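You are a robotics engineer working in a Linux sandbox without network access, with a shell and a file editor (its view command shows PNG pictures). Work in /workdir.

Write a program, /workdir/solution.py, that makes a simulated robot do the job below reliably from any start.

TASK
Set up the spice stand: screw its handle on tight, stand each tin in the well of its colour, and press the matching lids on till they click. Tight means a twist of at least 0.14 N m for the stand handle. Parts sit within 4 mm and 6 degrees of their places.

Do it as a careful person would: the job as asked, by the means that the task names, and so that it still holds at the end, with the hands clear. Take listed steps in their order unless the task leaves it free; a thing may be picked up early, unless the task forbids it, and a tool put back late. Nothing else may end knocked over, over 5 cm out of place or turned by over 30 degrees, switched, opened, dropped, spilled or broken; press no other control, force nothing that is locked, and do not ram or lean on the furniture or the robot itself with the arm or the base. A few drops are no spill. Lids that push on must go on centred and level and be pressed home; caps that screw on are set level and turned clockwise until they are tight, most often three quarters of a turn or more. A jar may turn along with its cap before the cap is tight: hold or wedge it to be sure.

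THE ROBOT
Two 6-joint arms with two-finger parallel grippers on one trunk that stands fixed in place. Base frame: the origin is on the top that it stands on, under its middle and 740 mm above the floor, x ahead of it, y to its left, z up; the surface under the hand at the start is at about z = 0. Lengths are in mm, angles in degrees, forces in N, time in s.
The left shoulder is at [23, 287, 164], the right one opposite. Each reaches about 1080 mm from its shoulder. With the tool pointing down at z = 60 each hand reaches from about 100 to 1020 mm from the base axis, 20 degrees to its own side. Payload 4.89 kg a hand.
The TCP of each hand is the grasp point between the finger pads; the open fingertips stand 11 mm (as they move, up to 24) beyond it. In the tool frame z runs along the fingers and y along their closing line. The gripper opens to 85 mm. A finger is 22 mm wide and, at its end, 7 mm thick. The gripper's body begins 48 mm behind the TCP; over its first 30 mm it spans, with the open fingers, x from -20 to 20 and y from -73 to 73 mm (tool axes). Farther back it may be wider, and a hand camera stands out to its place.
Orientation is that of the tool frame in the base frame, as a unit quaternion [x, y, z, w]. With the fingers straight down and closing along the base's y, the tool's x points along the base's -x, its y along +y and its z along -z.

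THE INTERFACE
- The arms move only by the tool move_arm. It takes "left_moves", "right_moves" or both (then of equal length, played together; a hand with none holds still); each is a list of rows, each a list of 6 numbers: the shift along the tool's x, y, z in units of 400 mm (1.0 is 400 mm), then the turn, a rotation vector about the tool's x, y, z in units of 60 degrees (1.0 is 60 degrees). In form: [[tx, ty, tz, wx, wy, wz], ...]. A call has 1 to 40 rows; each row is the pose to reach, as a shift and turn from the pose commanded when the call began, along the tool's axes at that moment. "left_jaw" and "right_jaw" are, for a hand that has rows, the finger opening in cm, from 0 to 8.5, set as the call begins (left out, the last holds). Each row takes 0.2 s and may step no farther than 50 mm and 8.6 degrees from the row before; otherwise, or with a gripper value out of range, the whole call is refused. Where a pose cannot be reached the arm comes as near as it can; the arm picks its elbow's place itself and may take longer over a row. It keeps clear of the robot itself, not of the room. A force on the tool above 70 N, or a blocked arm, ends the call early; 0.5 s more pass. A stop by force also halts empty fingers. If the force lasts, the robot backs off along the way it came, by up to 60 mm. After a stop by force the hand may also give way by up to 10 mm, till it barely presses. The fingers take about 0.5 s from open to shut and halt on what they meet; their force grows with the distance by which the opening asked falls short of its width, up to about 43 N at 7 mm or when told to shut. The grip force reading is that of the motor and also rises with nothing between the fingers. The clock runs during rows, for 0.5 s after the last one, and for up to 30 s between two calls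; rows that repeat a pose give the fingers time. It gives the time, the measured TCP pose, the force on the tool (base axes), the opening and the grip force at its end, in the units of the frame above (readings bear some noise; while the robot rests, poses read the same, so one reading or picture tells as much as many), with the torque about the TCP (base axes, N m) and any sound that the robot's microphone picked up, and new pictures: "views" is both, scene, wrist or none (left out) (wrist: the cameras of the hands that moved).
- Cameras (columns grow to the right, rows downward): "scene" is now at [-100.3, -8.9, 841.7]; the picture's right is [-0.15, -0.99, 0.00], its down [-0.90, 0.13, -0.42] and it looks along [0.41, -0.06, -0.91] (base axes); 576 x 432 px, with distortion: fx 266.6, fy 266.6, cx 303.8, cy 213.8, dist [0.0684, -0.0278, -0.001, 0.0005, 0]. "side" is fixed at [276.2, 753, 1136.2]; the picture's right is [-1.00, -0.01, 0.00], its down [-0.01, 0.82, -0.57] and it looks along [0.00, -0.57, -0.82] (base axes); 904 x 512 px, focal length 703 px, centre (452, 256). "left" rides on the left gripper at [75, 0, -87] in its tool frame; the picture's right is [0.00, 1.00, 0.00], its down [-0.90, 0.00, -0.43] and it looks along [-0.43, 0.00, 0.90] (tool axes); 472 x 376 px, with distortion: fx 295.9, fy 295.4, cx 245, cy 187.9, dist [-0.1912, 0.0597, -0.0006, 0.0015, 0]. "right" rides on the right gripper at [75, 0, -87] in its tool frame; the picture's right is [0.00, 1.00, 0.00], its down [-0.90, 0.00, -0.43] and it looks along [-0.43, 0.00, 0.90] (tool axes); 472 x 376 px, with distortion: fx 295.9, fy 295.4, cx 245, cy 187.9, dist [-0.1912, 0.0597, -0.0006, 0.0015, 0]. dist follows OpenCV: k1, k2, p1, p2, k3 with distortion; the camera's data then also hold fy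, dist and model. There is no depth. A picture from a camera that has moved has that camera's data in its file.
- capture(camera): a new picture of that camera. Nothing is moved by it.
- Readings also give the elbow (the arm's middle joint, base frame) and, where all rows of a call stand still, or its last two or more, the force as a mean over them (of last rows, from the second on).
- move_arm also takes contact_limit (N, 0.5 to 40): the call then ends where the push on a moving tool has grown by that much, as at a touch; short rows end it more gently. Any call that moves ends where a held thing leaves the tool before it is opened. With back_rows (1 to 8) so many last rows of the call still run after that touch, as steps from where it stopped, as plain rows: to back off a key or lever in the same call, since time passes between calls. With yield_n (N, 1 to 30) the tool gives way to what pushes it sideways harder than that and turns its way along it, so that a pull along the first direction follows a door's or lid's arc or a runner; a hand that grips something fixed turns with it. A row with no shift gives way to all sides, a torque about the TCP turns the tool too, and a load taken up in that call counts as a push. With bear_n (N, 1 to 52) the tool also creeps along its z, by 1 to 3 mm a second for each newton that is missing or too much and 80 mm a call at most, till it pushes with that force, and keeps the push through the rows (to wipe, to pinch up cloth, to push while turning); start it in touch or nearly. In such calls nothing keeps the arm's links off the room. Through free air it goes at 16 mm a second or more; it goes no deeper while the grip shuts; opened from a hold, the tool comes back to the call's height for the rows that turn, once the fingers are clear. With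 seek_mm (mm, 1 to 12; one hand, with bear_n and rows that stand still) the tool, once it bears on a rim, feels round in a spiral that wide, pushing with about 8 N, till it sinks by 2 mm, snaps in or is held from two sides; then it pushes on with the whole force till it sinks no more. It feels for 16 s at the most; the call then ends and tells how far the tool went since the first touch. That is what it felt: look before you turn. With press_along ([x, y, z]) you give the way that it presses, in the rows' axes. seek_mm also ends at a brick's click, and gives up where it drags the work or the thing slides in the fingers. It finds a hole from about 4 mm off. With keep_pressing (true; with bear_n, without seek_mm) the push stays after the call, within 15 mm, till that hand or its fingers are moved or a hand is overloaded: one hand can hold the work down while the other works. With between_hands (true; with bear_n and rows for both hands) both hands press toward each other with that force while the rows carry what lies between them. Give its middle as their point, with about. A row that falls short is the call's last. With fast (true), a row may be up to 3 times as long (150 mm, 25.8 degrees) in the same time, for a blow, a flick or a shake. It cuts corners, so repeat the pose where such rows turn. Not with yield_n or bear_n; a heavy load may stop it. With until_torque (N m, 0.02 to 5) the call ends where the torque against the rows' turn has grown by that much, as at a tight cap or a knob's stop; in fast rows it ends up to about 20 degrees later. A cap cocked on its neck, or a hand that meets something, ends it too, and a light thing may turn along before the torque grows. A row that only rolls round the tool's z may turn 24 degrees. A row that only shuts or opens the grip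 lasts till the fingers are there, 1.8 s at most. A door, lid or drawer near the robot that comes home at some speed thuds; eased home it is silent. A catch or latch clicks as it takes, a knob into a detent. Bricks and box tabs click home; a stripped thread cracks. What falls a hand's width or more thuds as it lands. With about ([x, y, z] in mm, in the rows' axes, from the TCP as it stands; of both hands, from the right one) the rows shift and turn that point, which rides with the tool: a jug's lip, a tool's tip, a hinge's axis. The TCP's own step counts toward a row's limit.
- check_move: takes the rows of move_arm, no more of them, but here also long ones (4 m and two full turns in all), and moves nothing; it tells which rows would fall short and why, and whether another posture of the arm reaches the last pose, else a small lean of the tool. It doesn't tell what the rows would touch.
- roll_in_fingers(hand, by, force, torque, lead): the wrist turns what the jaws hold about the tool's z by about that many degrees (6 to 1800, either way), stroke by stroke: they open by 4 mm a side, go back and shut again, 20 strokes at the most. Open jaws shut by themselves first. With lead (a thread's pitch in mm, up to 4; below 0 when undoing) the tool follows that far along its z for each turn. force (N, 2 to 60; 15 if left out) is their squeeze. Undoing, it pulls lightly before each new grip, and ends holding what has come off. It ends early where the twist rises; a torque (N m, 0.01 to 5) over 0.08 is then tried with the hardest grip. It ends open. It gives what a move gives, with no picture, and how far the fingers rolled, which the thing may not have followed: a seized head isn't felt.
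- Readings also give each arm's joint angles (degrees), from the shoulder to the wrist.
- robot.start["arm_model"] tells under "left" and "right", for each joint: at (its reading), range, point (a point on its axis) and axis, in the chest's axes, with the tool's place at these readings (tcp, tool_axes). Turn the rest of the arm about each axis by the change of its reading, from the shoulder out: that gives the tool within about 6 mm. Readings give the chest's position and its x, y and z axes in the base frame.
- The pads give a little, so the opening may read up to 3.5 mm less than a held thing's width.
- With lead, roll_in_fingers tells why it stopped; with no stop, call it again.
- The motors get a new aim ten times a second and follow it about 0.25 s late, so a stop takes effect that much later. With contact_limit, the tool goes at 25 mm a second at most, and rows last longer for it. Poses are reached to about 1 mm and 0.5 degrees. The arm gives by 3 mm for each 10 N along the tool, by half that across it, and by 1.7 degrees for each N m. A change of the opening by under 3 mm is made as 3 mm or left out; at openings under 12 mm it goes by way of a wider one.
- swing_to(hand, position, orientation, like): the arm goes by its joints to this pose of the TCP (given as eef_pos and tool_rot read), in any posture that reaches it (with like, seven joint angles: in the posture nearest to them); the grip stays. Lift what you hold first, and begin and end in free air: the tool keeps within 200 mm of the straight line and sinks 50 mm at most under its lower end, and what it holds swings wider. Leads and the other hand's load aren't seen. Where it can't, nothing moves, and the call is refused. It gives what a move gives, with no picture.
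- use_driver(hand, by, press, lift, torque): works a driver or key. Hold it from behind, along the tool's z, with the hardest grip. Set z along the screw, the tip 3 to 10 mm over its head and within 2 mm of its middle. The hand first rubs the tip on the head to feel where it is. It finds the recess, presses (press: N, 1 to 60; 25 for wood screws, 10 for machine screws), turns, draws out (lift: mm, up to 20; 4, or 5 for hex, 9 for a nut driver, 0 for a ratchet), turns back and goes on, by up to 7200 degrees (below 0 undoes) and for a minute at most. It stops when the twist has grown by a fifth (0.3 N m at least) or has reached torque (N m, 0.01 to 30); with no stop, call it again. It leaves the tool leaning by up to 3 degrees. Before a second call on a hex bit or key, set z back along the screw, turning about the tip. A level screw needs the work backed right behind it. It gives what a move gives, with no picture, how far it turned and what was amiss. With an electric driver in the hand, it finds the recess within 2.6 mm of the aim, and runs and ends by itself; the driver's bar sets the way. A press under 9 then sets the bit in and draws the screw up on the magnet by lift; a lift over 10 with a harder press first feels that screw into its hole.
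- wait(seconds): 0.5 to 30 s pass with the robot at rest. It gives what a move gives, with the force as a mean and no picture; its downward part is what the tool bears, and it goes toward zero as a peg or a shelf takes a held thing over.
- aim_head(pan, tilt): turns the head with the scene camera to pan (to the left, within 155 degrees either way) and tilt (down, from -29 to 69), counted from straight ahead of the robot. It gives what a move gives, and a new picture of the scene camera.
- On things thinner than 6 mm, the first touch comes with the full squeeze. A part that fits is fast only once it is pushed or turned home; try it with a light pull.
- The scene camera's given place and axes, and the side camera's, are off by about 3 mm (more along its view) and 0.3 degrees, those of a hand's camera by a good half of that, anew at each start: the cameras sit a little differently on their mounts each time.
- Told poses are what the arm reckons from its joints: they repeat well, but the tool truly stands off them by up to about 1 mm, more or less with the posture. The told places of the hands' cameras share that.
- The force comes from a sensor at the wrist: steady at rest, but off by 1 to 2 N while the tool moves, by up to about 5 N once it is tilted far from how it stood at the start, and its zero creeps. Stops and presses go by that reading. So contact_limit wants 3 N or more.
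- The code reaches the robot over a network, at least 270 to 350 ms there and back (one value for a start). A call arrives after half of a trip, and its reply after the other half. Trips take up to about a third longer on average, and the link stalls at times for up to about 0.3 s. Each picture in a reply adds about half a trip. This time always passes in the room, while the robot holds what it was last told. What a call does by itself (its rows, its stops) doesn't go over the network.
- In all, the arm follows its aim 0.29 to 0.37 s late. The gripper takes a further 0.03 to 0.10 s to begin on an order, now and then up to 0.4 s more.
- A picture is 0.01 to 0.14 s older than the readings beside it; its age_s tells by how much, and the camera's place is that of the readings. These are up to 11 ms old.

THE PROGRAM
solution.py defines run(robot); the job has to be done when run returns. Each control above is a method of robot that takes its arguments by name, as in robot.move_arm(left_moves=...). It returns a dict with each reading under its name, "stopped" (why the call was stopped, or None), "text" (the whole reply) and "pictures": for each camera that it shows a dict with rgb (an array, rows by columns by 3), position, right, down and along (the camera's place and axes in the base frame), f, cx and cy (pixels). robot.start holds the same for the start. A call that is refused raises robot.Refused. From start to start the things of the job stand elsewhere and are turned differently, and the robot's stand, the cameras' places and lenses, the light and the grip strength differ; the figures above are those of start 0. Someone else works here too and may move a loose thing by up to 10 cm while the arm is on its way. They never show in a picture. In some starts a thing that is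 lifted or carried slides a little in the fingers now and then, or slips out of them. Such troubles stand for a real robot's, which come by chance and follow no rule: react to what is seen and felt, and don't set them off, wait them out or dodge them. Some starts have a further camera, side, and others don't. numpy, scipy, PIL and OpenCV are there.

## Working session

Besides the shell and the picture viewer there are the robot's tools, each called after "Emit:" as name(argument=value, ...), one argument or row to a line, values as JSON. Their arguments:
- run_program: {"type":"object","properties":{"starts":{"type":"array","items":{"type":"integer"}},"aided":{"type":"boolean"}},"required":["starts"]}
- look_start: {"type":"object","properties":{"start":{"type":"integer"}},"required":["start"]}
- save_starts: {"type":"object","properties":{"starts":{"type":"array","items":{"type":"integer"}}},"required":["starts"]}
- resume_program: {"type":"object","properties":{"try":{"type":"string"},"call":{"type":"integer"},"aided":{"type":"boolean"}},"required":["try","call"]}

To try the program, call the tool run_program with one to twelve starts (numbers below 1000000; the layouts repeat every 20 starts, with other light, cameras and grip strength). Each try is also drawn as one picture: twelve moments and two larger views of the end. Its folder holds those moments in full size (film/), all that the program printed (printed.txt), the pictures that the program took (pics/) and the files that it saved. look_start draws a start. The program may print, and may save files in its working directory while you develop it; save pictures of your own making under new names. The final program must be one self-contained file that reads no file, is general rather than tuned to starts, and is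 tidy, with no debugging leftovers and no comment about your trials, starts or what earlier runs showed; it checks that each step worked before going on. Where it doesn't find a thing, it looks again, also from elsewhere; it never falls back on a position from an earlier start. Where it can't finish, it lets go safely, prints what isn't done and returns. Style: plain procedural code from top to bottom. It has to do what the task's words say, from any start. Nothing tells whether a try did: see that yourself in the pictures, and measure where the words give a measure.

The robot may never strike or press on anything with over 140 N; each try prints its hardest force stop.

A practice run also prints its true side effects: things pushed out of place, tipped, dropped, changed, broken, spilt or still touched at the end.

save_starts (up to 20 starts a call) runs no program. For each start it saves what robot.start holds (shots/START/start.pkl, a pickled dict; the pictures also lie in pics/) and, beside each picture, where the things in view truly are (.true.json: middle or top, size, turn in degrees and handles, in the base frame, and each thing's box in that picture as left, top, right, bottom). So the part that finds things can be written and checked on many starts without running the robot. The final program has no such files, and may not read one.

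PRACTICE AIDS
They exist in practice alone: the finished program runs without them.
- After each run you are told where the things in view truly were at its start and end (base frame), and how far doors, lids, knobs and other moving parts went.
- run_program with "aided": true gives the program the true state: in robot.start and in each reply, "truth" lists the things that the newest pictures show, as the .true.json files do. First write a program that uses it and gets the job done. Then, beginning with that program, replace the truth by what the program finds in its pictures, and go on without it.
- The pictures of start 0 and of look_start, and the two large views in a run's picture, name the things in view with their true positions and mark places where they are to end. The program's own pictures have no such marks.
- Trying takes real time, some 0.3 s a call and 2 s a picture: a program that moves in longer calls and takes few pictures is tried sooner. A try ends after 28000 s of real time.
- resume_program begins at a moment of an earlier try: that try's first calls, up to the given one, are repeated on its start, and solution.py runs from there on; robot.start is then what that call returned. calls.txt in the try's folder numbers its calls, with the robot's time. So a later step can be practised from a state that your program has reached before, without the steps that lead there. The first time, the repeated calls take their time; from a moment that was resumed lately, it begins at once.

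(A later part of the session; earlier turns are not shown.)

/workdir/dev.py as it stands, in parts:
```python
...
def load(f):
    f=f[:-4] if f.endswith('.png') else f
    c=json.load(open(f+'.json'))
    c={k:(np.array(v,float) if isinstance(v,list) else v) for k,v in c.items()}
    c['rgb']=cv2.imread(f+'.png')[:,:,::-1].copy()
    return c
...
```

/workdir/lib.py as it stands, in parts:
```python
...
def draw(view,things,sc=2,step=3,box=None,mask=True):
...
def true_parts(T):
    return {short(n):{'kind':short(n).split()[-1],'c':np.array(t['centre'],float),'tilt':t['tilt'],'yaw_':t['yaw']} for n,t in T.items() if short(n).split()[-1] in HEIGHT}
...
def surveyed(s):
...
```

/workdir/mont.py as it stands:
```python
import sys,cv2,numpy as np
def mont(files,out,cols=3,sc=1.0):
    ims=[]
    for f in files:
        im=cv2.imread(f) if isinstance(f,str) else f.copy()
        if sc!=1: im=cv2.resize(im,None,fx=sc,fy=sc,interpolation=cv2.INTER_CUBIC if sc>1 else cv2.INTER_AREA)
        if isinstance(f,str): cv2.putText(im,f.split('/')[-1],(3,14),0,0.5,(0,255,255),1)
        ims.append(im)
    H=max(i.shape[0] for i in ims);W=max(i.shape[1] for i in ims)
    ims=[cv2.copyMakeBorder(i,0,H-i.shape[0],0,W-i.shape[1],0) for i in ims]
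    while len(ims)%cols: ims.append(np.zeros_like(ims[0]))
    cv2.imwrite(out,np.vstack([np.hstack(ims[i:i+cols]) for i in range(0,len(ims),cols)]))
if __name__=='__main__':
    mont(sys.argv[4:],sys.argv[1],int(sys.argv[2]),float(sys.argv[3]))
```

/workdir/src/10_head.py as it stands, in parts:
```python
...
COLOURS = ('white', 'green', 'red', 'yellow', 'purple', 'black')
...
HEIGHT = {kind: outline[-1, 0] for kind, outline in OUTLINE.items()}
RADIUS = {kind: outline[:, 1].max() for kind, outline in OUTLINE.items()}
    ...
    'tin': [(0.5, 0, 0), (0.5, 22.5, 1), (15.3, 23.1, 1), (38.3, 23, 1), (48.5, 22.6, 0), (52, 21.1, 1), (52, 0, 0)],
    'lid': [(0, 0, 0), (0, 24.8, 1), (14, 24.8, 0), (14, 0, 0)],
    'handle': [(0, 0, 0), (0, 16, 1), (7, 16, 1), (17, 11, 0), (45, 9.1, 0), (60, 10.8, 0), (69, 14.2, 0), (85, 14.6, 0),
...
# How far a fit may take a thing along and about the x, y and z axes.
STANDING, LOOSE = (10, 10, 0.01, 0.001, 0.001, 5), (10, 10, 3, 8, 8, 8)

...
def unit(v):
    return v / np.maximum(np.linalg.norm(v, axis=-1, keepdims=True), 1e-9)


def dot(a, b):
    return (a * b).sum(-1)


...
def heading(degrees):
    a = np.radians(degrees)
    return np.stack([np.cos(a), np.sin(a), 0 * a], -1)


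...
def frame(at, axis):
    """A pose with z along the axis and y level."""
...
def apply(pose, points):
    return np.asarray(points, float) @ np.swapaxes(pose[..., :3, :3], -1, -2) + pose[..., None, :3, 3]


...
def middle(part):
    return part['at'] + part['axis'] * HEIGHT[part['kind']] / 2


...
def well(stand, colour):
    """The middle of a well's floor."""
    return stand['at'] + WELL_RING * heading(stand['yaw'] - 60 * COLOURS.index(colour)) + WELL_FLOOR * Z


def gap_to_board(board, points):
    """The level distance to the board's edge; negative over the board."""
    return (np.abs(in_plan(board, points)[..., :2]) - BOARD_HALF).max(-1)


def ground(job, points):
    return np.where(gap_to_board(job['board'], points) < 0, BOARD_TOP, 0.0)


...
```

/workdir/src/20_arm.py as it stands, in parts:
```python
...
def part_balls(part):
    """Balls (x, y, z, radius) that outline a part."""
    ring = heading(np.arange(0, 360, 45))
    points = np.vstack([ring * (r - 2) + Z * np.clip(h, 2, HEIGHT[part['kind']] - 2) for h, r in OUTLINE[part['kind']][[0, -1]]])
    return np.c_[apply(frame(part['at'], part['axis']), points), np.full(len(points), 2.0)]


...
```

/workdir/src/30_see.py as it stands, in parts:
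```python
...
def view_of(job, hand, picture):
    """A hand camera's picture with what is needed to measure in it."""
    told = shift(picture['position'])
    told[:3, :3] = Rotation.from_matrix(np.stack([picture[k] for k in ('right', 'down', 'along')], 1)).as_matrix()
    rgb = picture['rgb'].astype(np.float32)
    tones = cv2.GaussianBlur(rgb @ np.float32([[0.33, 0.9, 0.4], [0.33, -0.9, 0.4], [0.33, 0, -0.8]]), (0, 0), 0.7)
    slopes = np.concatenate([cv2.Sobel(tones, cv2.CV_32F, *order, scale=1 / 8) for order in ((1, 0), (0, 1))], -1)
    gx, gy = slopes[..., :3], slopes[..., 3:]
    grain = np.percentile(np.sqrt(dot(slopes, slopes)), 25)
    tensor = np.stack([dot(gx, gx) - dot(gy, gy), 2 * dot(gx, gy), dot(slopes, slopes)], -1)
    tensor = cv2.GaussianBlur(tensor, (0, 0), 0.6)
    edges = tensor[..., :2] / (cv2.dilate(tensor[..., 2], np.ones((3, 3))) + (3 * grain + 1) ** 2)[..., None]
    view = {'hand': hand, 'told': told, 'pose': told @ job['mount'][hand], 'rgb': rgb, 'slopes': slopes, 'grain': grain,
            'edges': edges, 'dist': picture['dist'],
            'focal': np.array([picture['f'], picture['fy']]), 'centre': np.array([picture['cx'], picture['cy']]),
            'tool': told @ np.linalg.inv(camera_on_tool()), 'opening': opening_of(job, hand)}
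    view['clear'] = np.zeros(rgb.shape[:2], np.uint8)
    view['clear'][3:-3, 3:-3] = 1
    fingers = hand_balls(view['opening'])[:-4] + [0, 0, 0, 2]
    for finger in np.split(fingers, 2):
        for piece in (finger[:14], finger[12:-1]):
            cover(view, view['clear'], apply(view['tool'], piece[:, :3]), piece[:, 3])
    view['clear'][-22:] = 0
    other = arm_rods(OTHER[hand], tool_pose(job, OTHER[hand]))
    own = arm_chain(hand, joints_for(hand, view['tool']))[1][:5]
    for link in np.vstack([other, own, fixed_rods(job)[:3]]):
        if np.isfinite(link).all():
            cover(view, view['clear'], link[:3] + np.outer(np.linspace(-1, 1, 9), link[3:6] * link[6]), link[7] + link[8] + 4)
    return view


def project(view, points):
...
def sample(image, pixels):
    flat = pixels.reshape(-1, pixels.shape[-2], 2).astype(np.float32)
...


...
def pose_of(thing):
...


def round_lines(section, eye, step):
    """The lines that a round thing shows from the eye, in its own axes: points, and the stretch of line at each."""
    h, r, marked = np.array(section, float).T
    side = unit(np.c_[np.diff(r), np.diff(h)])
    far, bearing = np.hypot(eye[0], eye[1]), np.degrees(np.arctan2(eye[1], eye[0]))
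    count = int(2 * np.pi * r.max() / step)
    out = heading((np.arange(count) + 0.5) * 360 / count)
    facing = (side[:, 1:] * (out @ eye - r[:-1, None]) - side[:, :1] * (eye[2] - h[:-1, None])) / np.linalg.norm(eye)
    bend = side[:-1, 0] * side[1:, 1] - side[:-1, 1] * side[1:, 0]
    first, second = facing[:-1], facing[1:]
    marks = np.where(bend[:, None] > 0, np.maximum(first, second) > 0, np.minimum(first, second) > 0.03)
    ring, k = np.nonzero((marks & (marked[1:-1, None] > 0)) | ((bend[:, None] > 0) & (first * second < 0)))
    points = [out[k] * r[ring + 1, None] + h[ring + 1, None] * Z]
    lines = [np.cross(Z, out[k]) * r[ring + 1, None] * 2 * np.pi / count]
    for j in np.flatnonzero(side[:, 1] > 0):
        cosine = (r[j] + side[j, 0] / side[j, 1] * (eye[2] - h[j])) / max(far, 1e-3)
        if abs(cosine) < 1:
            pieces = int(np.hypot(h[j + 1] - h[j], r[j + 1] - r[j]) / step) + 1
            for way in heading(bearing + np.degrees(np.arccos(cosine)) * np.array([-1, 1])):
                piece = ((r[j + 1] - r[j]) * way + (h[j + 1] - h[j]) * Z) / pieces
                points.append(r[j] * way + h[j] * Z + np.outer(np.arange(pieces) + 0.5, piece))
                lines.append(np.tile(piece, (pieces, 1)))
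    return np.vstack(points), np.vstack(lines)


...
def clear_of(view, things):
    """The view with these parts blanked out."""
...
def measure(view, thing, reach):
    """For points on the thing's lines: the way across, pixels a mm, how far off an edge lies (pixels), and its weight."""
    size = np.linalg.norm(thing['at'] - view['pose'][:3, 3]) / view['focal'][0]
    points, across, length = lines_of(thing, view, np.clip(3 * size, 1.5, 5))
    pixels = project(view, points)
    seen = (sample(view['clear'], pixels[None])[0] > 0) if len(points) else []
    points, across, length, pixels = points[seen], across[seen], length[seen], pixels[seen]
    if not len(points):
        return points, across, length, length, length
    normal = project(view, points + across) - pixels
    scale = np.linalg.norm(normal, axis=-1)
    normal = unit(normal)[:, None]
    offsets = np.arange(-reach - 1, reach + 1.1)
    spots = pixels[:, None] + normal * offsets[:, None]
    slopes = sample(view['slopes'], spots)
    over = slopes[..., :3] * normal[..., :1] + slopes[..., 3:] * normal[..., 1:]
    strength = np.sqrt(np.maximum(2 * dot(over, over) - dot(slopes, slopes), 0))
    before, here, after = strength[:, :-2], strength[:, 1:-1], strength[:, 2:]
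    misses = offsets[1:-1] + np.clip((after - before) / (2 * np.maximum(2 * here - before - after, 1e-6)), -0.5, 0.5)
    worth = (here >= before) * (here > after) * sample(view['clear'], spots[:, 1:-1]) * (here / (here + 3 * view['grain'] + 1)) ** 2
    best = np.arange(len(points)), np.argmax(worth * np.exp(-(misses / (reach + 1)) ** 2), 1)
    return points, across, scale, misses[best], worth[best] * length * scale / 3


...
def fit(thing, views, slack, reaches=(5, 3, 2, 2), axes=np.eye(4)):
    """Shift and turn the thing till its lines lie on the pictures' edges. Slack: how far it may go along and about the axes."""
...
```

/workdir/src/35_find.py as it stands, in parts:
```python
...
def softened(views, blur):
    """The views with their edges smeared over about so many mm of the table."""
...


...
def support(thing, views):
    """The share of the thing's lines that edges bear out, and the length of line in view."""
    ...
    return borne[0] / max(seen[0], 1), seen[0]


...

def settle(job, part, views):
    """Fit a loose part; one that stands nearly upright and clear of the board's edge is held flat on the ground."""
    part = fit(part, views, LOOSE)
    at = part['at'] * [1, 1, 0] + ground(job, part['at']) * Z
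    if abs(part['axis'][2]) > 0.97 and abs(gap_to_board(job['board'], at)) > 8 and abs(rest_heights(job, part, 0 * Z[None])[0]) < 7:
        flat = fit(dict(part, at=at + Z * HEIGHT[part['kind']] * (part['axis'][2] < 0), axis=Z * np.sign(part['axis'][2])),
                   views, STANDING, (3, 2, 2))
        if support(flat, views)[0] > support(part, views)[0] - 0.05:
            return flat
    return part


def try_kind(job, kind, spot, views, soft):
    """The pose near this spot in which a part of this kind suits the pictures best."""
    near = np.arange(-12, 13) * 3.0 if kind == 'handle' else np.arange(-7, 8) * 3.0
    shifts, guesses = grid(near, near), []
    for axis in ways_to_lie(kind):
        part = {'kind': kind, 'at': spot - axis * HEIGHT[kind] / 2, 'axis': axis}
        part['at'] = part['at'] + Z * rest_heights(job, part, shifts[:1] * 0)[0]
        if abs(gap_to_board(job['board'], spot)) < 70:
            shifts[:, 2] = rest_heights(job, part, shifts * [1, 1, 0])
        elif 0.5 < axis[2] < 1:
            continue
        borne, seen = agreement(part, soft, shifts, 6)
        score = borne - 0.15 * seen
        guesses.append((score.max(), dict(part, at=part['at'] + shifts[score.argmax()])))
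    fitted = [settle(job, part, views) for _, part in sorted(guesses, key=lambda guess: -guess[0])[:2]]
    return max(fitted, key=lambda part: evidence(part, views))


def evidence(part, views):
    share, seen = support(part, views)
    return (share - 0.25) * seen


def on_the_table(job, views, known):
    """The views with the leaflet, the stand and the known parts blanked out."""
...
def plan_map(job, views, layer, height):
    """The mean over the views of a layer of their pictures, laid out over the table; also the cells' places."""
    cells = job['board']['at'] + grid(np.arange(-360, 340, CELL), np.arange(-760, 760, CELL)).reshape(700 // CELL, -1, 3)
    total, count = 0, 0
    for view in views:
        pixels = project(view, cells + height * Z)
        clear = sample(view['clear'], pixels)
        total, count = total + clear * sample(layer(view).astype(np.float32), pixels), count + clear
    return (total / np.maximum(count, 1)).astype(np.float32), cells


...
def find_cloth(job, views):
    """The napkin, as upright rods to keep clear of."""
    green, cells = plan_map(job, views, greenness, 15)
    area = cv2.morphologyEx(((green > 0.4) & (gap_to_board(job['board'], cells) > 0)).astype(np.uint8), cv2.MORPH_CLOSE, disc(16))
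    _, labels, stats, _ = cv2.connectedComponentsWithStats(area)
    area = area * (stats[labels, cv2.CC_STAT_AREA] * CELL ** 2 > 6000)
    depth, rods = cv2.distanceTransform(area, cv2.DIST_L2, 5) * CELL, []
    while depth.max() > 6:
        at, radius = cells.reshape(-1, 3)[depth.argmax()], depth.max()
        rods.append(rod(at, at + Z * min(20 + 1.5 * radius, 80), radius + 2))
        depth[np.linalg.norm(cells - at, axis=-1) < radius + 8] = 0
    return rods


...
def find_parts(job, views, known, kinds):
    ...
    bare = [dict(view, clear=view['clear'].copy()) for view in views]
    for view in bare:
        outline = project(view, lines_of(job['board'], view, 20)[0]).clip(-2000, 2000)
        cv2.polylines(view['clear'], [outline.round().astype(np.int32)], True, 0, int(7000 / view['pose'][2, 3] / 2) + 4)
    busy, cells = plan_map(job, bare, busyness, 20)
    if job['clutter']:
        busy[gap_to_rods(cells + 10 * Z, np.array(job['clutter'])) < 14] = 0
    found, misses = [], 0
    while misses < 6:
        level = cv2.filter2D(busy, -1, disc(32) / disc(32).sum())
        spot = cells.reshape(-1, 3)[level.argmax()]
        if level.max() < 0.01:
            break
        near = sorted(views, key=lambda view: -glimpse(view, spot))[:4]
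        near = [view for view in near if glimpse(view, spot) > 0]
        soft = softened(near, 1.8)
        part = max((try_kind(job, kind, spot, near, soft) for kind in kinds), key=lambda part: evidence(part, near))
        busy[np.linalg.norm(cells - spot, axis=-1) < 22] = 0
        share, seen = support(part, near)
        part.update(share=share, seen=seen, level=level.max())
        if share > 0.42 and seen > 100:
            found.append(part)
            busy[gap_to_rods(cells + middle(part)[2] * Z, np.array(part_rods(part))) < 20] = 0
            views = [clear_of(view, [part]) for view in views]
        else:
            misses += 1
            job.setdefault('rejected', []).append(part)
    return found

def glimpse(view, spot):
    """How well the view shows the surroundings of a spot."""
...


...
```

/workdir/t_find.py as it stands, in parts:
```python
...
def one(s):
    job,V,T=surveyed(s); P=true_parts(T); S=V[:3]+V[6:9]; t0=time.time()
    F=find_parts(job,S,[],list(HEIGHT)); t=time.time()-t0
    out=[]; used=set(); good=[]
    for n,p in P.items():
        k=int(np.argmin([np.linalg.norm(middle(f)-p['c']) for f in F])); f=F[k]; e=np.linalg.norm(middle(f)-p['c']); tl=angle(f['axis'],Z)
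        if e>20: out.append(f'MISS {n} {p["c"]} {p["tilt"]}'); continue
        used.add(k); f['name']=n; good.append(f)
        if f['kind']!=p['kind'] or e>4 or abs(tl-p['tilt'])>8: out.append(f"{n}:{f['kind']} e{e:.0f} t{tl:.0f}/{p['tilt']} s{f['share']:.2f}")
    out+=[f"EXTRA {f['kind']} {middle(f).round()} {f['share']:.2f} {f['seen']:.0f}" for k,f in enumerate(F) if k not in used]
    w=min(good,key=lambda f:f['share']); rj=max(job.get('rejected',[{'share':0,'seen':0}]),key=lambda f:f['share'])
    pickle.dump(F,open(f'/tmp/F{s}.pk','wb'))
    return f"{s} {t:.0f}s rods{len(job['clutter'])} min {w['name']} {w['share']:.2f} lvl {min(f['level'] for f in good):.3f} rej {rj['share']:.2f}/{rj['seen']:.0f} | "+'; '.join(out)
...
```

View /workdir/v/a.png

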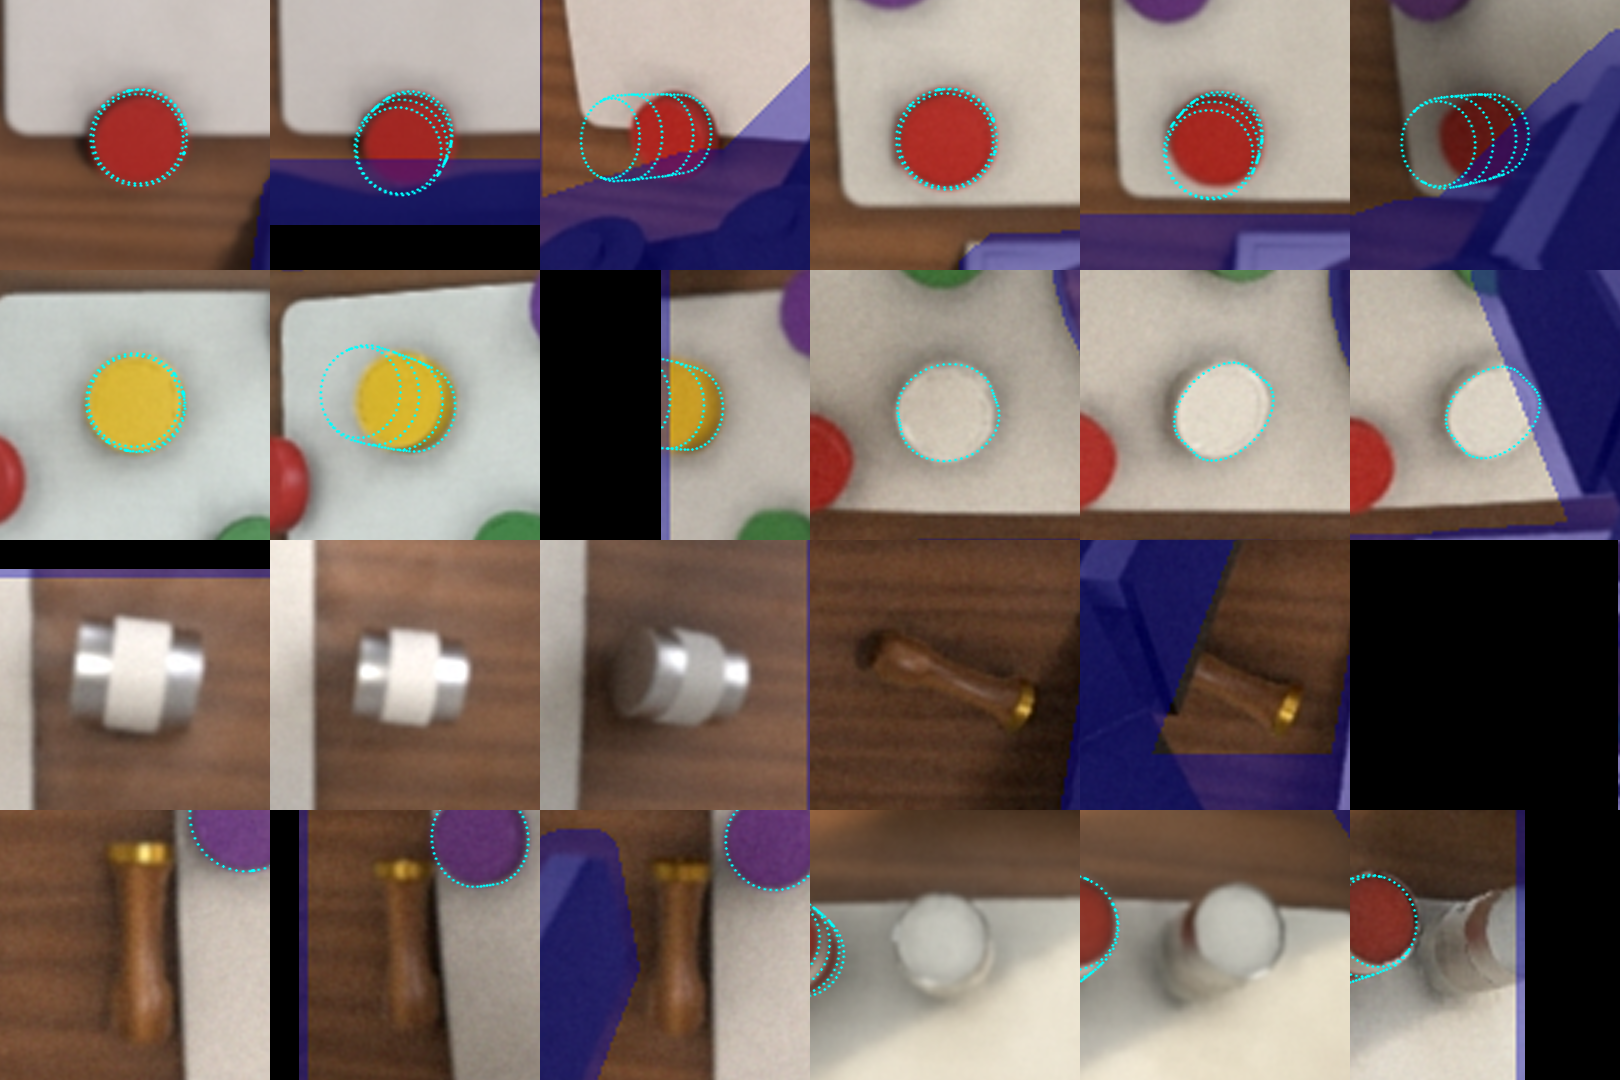

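```bash
cd /workdir && python3 - <<'E'
import re
s=open('src/10_head.py').read()
s=s.replace("(14, 24.8, 0), (14, 0, 0)","(14, 24.7, 1), (14, 0, 0)")
s=s.replace("STANDING, LOOSE = (10, 10, 0.01, 0.001, 0.001, 5), (10, 10, 3, 8, 8, 8)","STANDING, LOOSE = (10, 10, 0.01, 0.001, 0.001, 8), (10, 10, 4, 8, 8, 8)")
open('src/10_head.py','w').write(s)
s=open('src/30_see.py').read()
s=s.replace("""    points = [out[k] * r[ring + 1, None] + h[ring + 1, None] * Z]
    lines = [np.cross(Z, out[k]) * r[ring + 1, None] * 2 * np.pi / count]
""","""    width = np.where(facing < 0, 1, np.minimum(facing * np.hypot(np.diff(r), np.diff(h))[:, None] * 100 / np.linalg.norm(eye), 1))
    apart = (width[ring, k] + width[ring + 1, k]) / 2
    points = [out[k] * r[ring + 1, None] + h[ring + 1, None] * Z]
    lines = [np.cross(Z, out[k]) * (apart * r[ring + 1])[:, None] * 2 * np.pi / count]
""").replace("link[7] + link[8] + 4)","link[7] + link[8] + 9)")
s=s.replace("""(h[:-1, None])) / np.linalg.norm(eye)""","XX")
s=s.replace("""    facing = (side[:, 1:] * (out @ eye - r[:-1, None]) - side[:, :1] * (eye[2] - h[:-1, None])) / np.linalg.norm(eye)
""","""    facing = (side[:, 1:] * (out @ eye - r[:-1, None]) - side[:, :1] * (eye[2] - h[:-1, None])) / np.linalg.norm(eye)
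""")
open('src/30_see.py','w').write(s)
s=open('src/35_find.py').read()
a=s.index('def settle'); b=s.index('def try_kind')
s=s[:a]+'''def levelled(job, part):
    """The part standing or lying level on the ground, whichever it is nearer to."""
    upright = abs(part['axis'][2]) > 0.7
    axis = Z * np.sign(part['axis'][2]) if upright else unit(part['axis'] * [1, 1, 0])
    height = HEIGHT[part['kind']] / 2 if upright else RADIUS[part['kind']] - (part['kind'] == 'handle')
    centre = middle(part) * [1, 1, 0] + Z * (ground(job, middle(part)) + height)
    return dict(part, at=centre - axis * HEIGHT[part['kind']] / 2, axis=axis)


def settle(job, part, views):
    """Fit a loose part, as level unless it shows otherwise; that takes less showing at the board's edge."""
    loose = fit(part, views, LOOSE)
    level = fit(levelled(job, loose), views, STANDING)
    gaps = gap_to_board(job['board'], part_balls(loose)[:, :3])
    doubt = 0.01 if gaps.min() < 2 and gaps.max() > -2 else 0.15
    return loose if support(loose, views)[0] > support(level, views)[0] + doubt else level


'''+s[b:]
s=s.replace("while misses < 6","while misses < 10").replace("if share > 0.42 and seen > 100","if share > 0.33 and seen > 200").replace("(share - 0.25) * seen","(share - 0.22) * seen")
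s=s.replace("return (total / np.maximum(count, 1)).astype","return (total / (count + 0.3)).astype").replace("green > 0.4","green > 0.35")
open('src/35_find.py','w').write(s)
s=open('t_find.py').read()
s=s.replace("rj=max(job.get('rejected',[{'share':0,'seen':0}]),key=lambda f:f['share'])","rj=max(job.get('rejected',[{'share':0,'seen':0}]),key=lambda f:(f['share']-.22)*f['seen'])")
open('t_find.py','w').write(s)
E
export OMP_NUM_THREADS=1 OPENBLAS_NUM_THREADS=1; time python3 t_find.py
```

```text
0 12s rods11 min white tin 0.43 lvl 0.066 rej 0.33/487 | 
1 10s rods6 min red tin 0.46 lvl 0.057 rej 0.71/58 | 
2 10s rods9 min green tin 0.52 lvl 0.058 rej 0.47/85 | 
3 13s rods9 min handle 0.39 lvl 0.063 rej 0.28/257 | 
4 11s rods8 min white tin 0.43 lvl 0.059 rej 0.54/84 | 
5 13s rods8 min white tin 0.52 lvl 0.060 rej 0.28/525 | EXTRA handle [ 474. -238.   15.] 0.34 475
6 12s rods9 min white tin 0.52 lvl 0.075 rej 0.29/296 | EXTRA handle [ 475. -198.   15.] 0.34 505
7 12s rods8 min white tin 0.46 lvl 0.065 rej 0.29/187 | red lid:lid e4 t16/0 s0.76
8 15s rods9 min white tin 0.48 lvl 0.065 rej 0.28/829 | EXTRA tin [ 426. -125.   33.] 0.34 267; EXTRA handle [443.  53.  25.] 0.34 469
9 10s rods6 min red tin 0.48 lvl 0.057 rej 0.31/473 | yellow tin:tin e4 t15/14 s0.57; black lid:lid e2 t10/0 s0.59; MISS handle [ 603. -247.   15.] 91
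10 14s rods9 min handle 0.34 lvl 0.060 rej 0.31/470 | white tin:tin e3 t8/0 s0.42; red lid:lid e2 t16/0 s0.72; black lid:lid e3 t10/18 s0.60; handle:handle e9 t90/91 s0.34
11 14s rods10 min white tin 0.48 lvl 0.058 rej 0.32/379 | 
12 14s rods6 min handle 0.42 lvl 0.057 rej 0.39/147 | 
13 12s rods9 min white tin 0.38 lvl 0.067 rej 0.57/53 | red lid:lid e3 t6/21 s0.73
14 12s rods10 min red tin 0.43 lvl 0.073 rej 0.30/377 | EXTRA tin [ 417. -118.   33.] 0.37 201
15 13s rods9 min white tin 0.44 lvl 0.073 rej 0.39/99 | 
16 15s rods10 min white tin 0.35 lvl 0.058 rej 0.30/986 | red lid:lid e1 t18/0 s0.72
17 12s rods8 min red tin 0.40 lvl 0.077 rej 0.31/454 | 
18 13s rods10 min white tin 0.42 lvl 0.076 rej 0.28/432 | green tin:tin e4 t2/0 s0.58; EXTRA tin [ 342. -130.   33.] 0.35 208
19 11s rods6 min white tin 0.38 lvl 0.045 rej 0.48/104 | 
real	2m24.548s
user	4m26.575s
sys	0m0.789s
```

```bash
cd /workdir && cat > /tmp/t.py <<'E'
exec(open('/workdir/lib.py').read())
import pickle
ims=[]
for s in (9,10,3,15,8,17):
    job,V,T=surveyed(s); P=true_parts(T); S=V[:3]+V[6:9]; F=pickle.load(open(f'/tmp/F{s}.pk','rb')); c=P['handle']['c']
    vs=[v for v in sorted(on_the_table(job,S,[f for f in F if f['kind']!='handle']),key=lambda v:-glimpse(v,c*[1,1,0]))[:4] if glimpse(v,c*[1,1,0])>0]
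    f=try_kind(job,'handle',c*[1,1,0],vs,softened(vs,1.8))
    print(s,(middle(f)-c).round(1),[np.round(support(f,[v]),2) for v in vs],[round(float(v['grain']),1) for v in vs])
    for v in vs[:2]:
        q=project(v,c); ims.append(draw(v,[f],3,box=(q[0]-50,q[1]-45,100,90),step=6))
    v=vs[0]; q=project(v,c).astype(int); r=v['rgb']/v['white']; y=np.clip((r[...,1]-r[...,2])/(r[...,0]+.15)*400,0,255).astype(np.uint8)
    ims.append(cv2.resize(cv2.applyColorMap(cv2.copyMakeBorder(y,50,50,50,50,0)[q[1]+5:q[1]+95,q[0]:q[0]+100],cv2.COLORMAP_TURBO),None,fx=3,fy=3))
mont(ims,'v/a.png',6)
E
python3 /tmp/t.py
```

```text
9 [1.2 1.3 0. ] [array([  0.3 , 276.13]), array([  0.31, 197.07])] [1.3, 1.4]
10 [-0.6  5.5  1.8] [array([  0.41, 270.29]), array([  0.39, 265.04]), array([  0.38, 284.61])] [1.4, 1.4, 1.4]
3 [0.9 2.5 0. ] [array([  0.47, 250.38]), array([  0.4 , 270.13]), array([  0.32, 272.04]), array([ 0.1 , 40.55])] [0.7, 0.9, 0.9, 1.2]
15 [ 1.  -0.9  0. ] [array([  0.6 , 269.44]), array([  0.59, 275.77]), array([  0.57, 180.8 ])] [0.8, 0.9, 0.9]
8 [-1.2  0.6  1. ] [array([  0.54, 279.51]), array([  0.52, 277.34]), array([  0.45, 258.32])] [1.0, 1.1, 1.1]
17 [ 0.9 -1.8  0. ] [array([  0.48, 272.17]), array([  0.44, 272.05]), array([  0.45, 215.63]), array([  0.47, 220.19])] [1.3, 1.3, 1.3, 1.1]
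```

View /workdir/v/a.png

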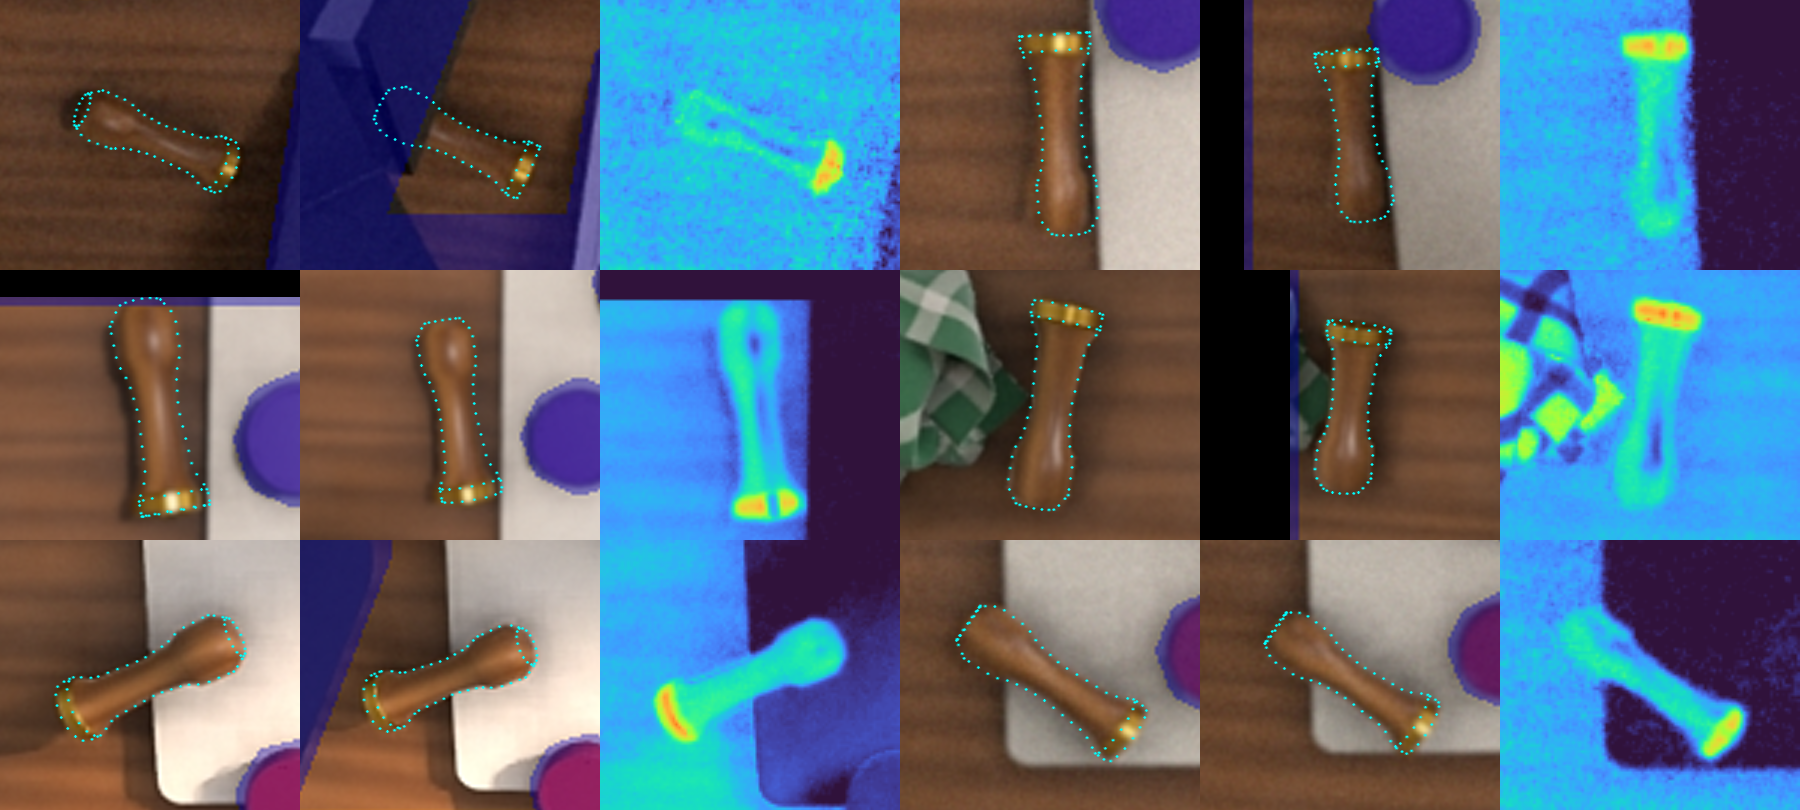

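```bash
cd /workdir && python3 - <<'E'
import re
s=open('src/30_see.py').read()
a=s.index("    tones = cv2.Gauss"); b=s.index("    view = {'hand'")
s=s[:a]+'''    red, green, blue = np.moveaxis(cv2.GaussianBlur(rgb, (0, 0), 0.7), -1, 0)
    light = (red + green + blue) / 3
    tones = np.stack([light, (red - green) / (light + 50), (green - blue) / (light + 50)], -1)
    gx, gy = (cv2.Sobel(tones, cv2.CV_32F, *order) for order in ((1, 0), (0, 1)))
    grain = np.percentile(np.hypot(gx, gy), 35, axis=(0, 1)).astype(np.float32)
    gx, gy = (g / (5 * np.maximum(grain, np.float32([4, 0.015, 0.015]))) for g in (gx, gy))
    slopes = np.concatenate([gx, gy], -1)
    tensor = cv2.GaussianBlur(np.stack([dot(gx, gx) - dot(gy, gy), 2 * dot(gx, gy), dot(slopes, slopes)], -1), (0, 0), 0.6)
    edges = tensor[..., :2] / (cv2.dilate(tensor[..., 2], np.ones((3, 3))) + 0.7)[..., None]
'''+s[b:]
s=s.replace("(here + 3 * view['grain'] + 1)","(here + 1)")
s+='''

def colour_at(views, points, normals):
    """The middle colour, with the board's as 1, of those of the points that face a camera; None if too few do."""
    colours = []
    for view in views:
        pixels = project(view, points)[None]
        facing = dot(unit(view['pose'][:3, 3] - points), normals) > 0.3
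        colours.append(sample(view['rgb'], pixels)[facing & (sample(view['clear'], pixels) > 0)] / view['white'])
    colours = np.vstack(colours)
    return np.median(colours, 0) if len(colours) > 8 else None


def side_colour(part, views, heights):
    out = np.tile(heading(np.arange(0, 360, 10)), (len(heights), 1))
    points = out * RADIUS[part['kind']] + np.repeat(heights, 36)[:, None] * Z
    return colour_at(views, apply(pose_of(part), points), out @ pose_of(part)[:3, :3].T)


def face_colour(at, normal, views, radius=17):
    points = np.vstack([heading(np.arange(0, 360, 20)) * radius * share for share in (0.4, 0.7, 1)])
    return colour_at(views, apply(frame(at, normal), points), normal)
'''
open('src/30_see.py','w').write(s)
E
export OMP_NUM_THREADS=1 OPENBLAS_NUM_THREADS=1; time python3 t_find.py
cat > /tmp/t.py <<'E'
exec(open('/workdir/lib.py').read())
import pickle
C={}
def add(k,c):
    if c is not None: C.setdefault(k,[]).append(c)
for s in range(20):
    job,V,T=surveyed(s); S=V[:3]+V[6:9]; F=pickle.load(open(f'/tmp/F{s}.pk','rb'))
    for f in F:
        if 'name' not in f: continue
        vs=[clear_of(v,[g for g in F if g is not f and np.linalg.norm(middle(g)-v['pose'][:3,3])<np.linalg.norm(middle(f)-v['pose'][:3,3])]) for v in S]
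        top=f['at']+f['axis']*HEIGHT[f['kind']]
        if f['kind']=='tin':
            add('band '+f['name'],side_colour(f,vs,[19,23,27,31,35]))
            if f['axis'][2]>.7: add('top '+f['name'],face_colour(top,f['axis'],vs))
        elif f['kind']=='lid': add('lid '+f['name'],face_colour(top,f['axis'],vs))
        else: add('brass',side_colour(f,vs,[2,3.5,5]))
    for c in COLOURS: add('well '+c,face_colour(well(job['stand'],c),Z,V[3:6]+V[9:12]))
pickle.dump(C,open('/tmp/C.pk','wb'))
for k in sorted(C):
    c=np.array(C[k]); m=c.mean(1); f=np.c_[np.log(m),(c[:,0]-c[:,1])/(m+.15),(c[:,1]-c[:,2])/(m+.15)]
    print(k.ljust(16),len(c),np.median(f,0).round(2),f.min(0).round(2),f.max(0).round(2))
E
python3 /tmp/t.py
```

```text
0 12s rods10 min white tin 0.48 lvl 0.080 rej 0.40/108 | EXTRA handle [ 468. -278.   22.] 0.33 498
1 10s rods6 min red tin 0.51 lvl 0.057 rej 0.73/59 | yellow lid:lid e2 t9/0 s0.76
2 12s rods9 min yellow tin 0.58 lvl 0.063 rej 0.46/98 | 
3 13s rods9 min white tin 0.44 lvl 0.071 rej 0.77/27 | 
4 12s rods9 min white tin 0.42 lvl 0.057 rej 0.76/46 | 
5 14s rods9 min white tin 0.53 lvl 0.057 rej 0.33/452 | red lid:lid e3 t8/0 s0.72; white lid:lid e4 t3/0 s0.54; purple lid:lid e3 t1/19 s0.58
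6 11s rods9 min white tin 0.57 lvl 0.080 rej 0.77/41 | EXTRA handle [ 470. -202.   26.] 0.35 543
7 11s rods8 min white tin 0.47 lvl 0.074 rej 0.32/190 | yellow lid:lid e1 t11/22 s0.77; red lid:lid e3 t10/0 s0.74; EXTRA handle [ 524. -215.   15.] 0.44 228
8 12s rods9 min white tin 0.51 lvl 0.076 rej 0.29/826 | EXTRA handle [ 496. -415.   15.] 0.36 363
9 9s rods6 min handle 0.37 lvl 0.061 rej 0.73/59 | yellow tin:tin e4 t15/14 s0.57; black lid:lid e1 t10/0 s0.63
10 15s rods12 min white tin 0.47 lvl 0.073 rej 0.30/502 | red lid:lid e1 t16/0 s0.73; black lid:lid e4 t7/18 s0.67; EXTRA handle [521. 207.  15.] 0.33 310; EXTRA handle [ 523. -291.   15.] 0.44 358
11 13s rods9 min white lid 0.49 lvl 0.055 rej 0.30/141 | green tin:tin e4 t17/16 s0.62; EXTRA handle [ 320. -355.   15.] 0.33 407
12 12s rods6 min white tin 0.47 lvl 0.067 rej 0.37/155 | 
13 11s rods10 min white tin 0.38 lvl 0.087 rej 0.29/443 | red lid:lid e4 t3/21 s0.76; handle:handle e6 t97/99 s0.51
14 12s rods10 min red tin 0.46 lvl 0.071 rej 0.38/198 | handle:handle e7 t84/91 s0.47
15 10s rods9 min white tin 0.46 lvl 0.069 rej 0.33/126 | yellow tin:tin e7 t0/14 s0.47
16 15s rods8 min white tin 0.39 lvl 0.076 rej 0.30/993 | red lid:lid e1 t10/0 s0.70; black lid:lid e4 t7/19 s0.66; EXTRA handle [468. 205.  15.] 0.35 452
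17 11s rods8 min red tin 0.46 lvl 0.076 rej 0.30/391 | 
18 12s rods6 min white tin 0.45 lvl 0.075 rej 0.27/547 | EXTRA handle [473. 150.  15.] 0.49 311
19 11s rods7 min white tin 0.40 lvl 0.074 rej 0.31/425 | EXTRA handle [ 397. -736.   15.] 0.37 231
band black tin   20 [-1.31  0.03  0.01] [-1.67 -0.01 -0.03] [-0.79  0.05  0.05]
band green tin   20 [-1.13 -0.29  0.33] [-1.59 -0.48  0.23] [-0.59 -0.19  0.52]
band purple tin  20 [-0.98  0.21 -0.32] [-1.24  0.14 -0.47] [-0.53  0.32 -0.2 ]
band red tin     20 [-1.    0.63  0.03] [-1.18  0.41  0.01] [-0.58  0.98  0.06]
band white tin   20 [-0.41  0.03  0.02] [-0.73 -0.01 -0.03] [0.04 0.1  0.06]
band yellow tin  20 [-0.73  0.22  0.54] [-1.12  0.16  0.43] [-0.26  0.28  0.77]
brass            20 [-0.81  0.25  0.49] [-1.08  0.01  0.03] [-0.24  0.3   0.54]
lid black lid    20 [-1.2  -0.   -0.03] [-1.48 -0.03 -0.07] [-0.78  0.01 -0.02]
lid green lid    20 [-0.73 -0.49  0.47] [-0.88 -0.53  0.35] [-0.59 -0.35  0.52]
lid purple lid   20 [-0.65  0.33 -0.58] [-0.87  0.29 -0.61] [-0.58  0.37 -0.54]
lid red lid      20 [-0.85  1.05  0.04] [-1.    0.92  0.02] [-0.54  1.29  0.07]
lid white lid    20 [ 0.14 -0.01 -0.01] [ 0.09 -0.04 -0.03] [0.3 0.  0. ]
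lid yellow lid   20 [-0.29  0.22  0.78] [-0.44  0.16  0.61] [-0.17  0.25  0.85]
top black tin    20 [-1.15  0.05  0.02] [-1.42  0.02 -0.01] [-0.99  0.07  0.04]
top green tin    18 [-0.65 -0.09  0.36] [-1.01 -0.12  0.33] [-0.34 -0.04  0.41]
top purple tin   20 [-0.93  0.38 -0.09] [-1.26  0.35 -0.1 ] [-0.76  0.44 -0.08]
top red tin      15 [-0.72  0.77  0.08] [-0.89  0.73  0.07] [-0.66  0.82  0.09]
top white tin    16 [ 0.13 -0.01 -0.02] [-0.14 -0.06 -0.03] [0.45 0.01 0.01]
top yellow tin   19 [-0.41  0.34  0.63] [-0.95  0.31  0.57] [-0.12  0.42  0.69]
well black       20 [-1.09 -0.   -0.03] [-1.66 -0.03 -0.04] [-0.92  0.02 -0.  ]
well green       20 [-1.02 -0.35  0.36] [-1.56 -0.38  0.27] [-0.74 -0.29  0.44]
well purple      20 [-0.89  0.24 -0.41] [-1.4   0.2  -0.45] [-0.61  0.3  -0.37]
well red         20 [-1.23  0.76  0.04] [-1.37  0.66  0.02] [-0.85  0.95  0.07]
well white       20 [-0.17  0.01 -0.  ] [-0.32 -0.01 -0.01] [-0.06  0.02  0.02]
well yellow      20 [-0.93  0.25  0.63] [-1.11  0.23  0.59] [-0.46  0.3   0.68]
real	2m18.734s
user	4m15.471s
sys	0m0.706s
```

```bash
cd /workdir
cat > /tmp/t.py <<'E'
exec(open('/workdir/lib.py').read())
import pickle
ims=[]
def feat(c):
    return None if c is None else np.r_[np.log(c.mean()),(c[0]-c[1])/(c.mean()+.15),(c[1]-c[2])/(c.mean()+.15)].round(2).tolist()
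for s in range(20):
    F=pickle.load(open(f'/tmp/F{s}.pk','rb')); L=[f for f in F if f['kind']=='tin' and 'name' in f and f['axis'][2]<.5]
    if not L: continue
    job,V,T=surveyed(s)
    for f in L:
        c=middle(f); a=f['axis']*np.sign(gap_to_board(job['board'],c+20*f['axis'])-gap_to_board(job['board'],c-20*f['axis']))
        g=dict(f,axis=a,at=c-26*a); g2=dict(f,axis=-a,at=c+26*a)
        print(s,f['name'],c.round(),a.round(1),'out',feat(face_colour(c+26*a,a,V)),'in',feat(face_colour(c-26*a,-a,V)),[round(support(settle(job,x,V),V)[0],2) for x in (g,g2)])
        for sg in (1,-1):
            vs=[v for v in V if glimpse(v,c*[1,1,0])*np.linalg.norm(c-v['pose'][:3,3])>.7]
            v=max(vs,key=lambda v:sg*a@unit(v['pose'][:3,3]-c)); q=project(v,c); ims.append(draw(v,[],2.2,box=(q[0]-40,q[1]-40,80,80),mask=False))
mont(ims,'v/a.png',10)
E
python3 /tmp/t.py
```

```text
0 white tin [118. 195.  23.] [-1.  -0.1 -0. ] out None in [-0.9700000286102295, 0.20000000298023224, 0.14000000059604645] [np.float64(0.49), np.float64(0.48)]
1 red tin [161. 188.  23.] [-1.   0.1 -0. ] out None in None [np.float64(0.5), np.float64(0.5)]
9 red tin [161. 219.  23.] [-1. -0. -0.] out None in None [np.float64(0.56), np.float64(0.54)]
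13 white tin [282. 349.  23.] [0.1 1.  0. ] out None in [-1.0399999618530273, 0.14000000059604645, 0.07999999821186066] [np.float64(0.37), np.float64(0.4)]
14 green tin [563. 252.  23.] [ 1.  -0.1 -0. ] out None in [-1.2100000381469727, 0.20999999344348907, 0.14000000059604645] [np.float64(0.47), np.float64(0.5)]
14 red tin [334. 354.  23.] [0.1 1.  0. ] out None in [-1.399999976158142, 0.1599999964237213, 0.14000000059604645] [np.float64(0.46), np.float64(0.48)]
16 yellow tin [317. 396.  23.] [0.1 1.  0. ] out None in [-0.6399999856948853, 0.12999999523162842, 0.10000000149011612] [np.float64(0.52), np.float64(0.55)]
16 green tin [507. 306.  23.] [ 1.  -0.1 -0. ] out None in [-1.2400000095367432, 0.1899999976158142, 0.11999999731779099] [np.float64(0.51), np.float64(0.54)]
17 red tin [114. 150.  23.] [-1. -0. -0.] out None in [-1.0199999809265137, 0.2199999988079071, 0.1599999964237213] [np.float64(0.47), np.float64(0.47)]
18 red tin [113. 115.  23.] [-1. -0. -0.] out None in [-1.1399999856948853, 0.2199999988079071, 0.15000000596046448] [np.float64(0.48), np.float64(0.48)]
18 white tin [113. 247.  23.] [-1.  0.  0.] out None in [-1.1399999856948853, 0.2199999988079071, 0.15000000596046448] [np.float64(0.45), np.float64(0.44)]
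19 white tin [280. 450.  23.] [0.1 1.  0. ] out None in [-0.7699999809265137, 0.14000000059604645, 0.09000000357627869] [np.float64(0.4), np.float64(0.4)]
```

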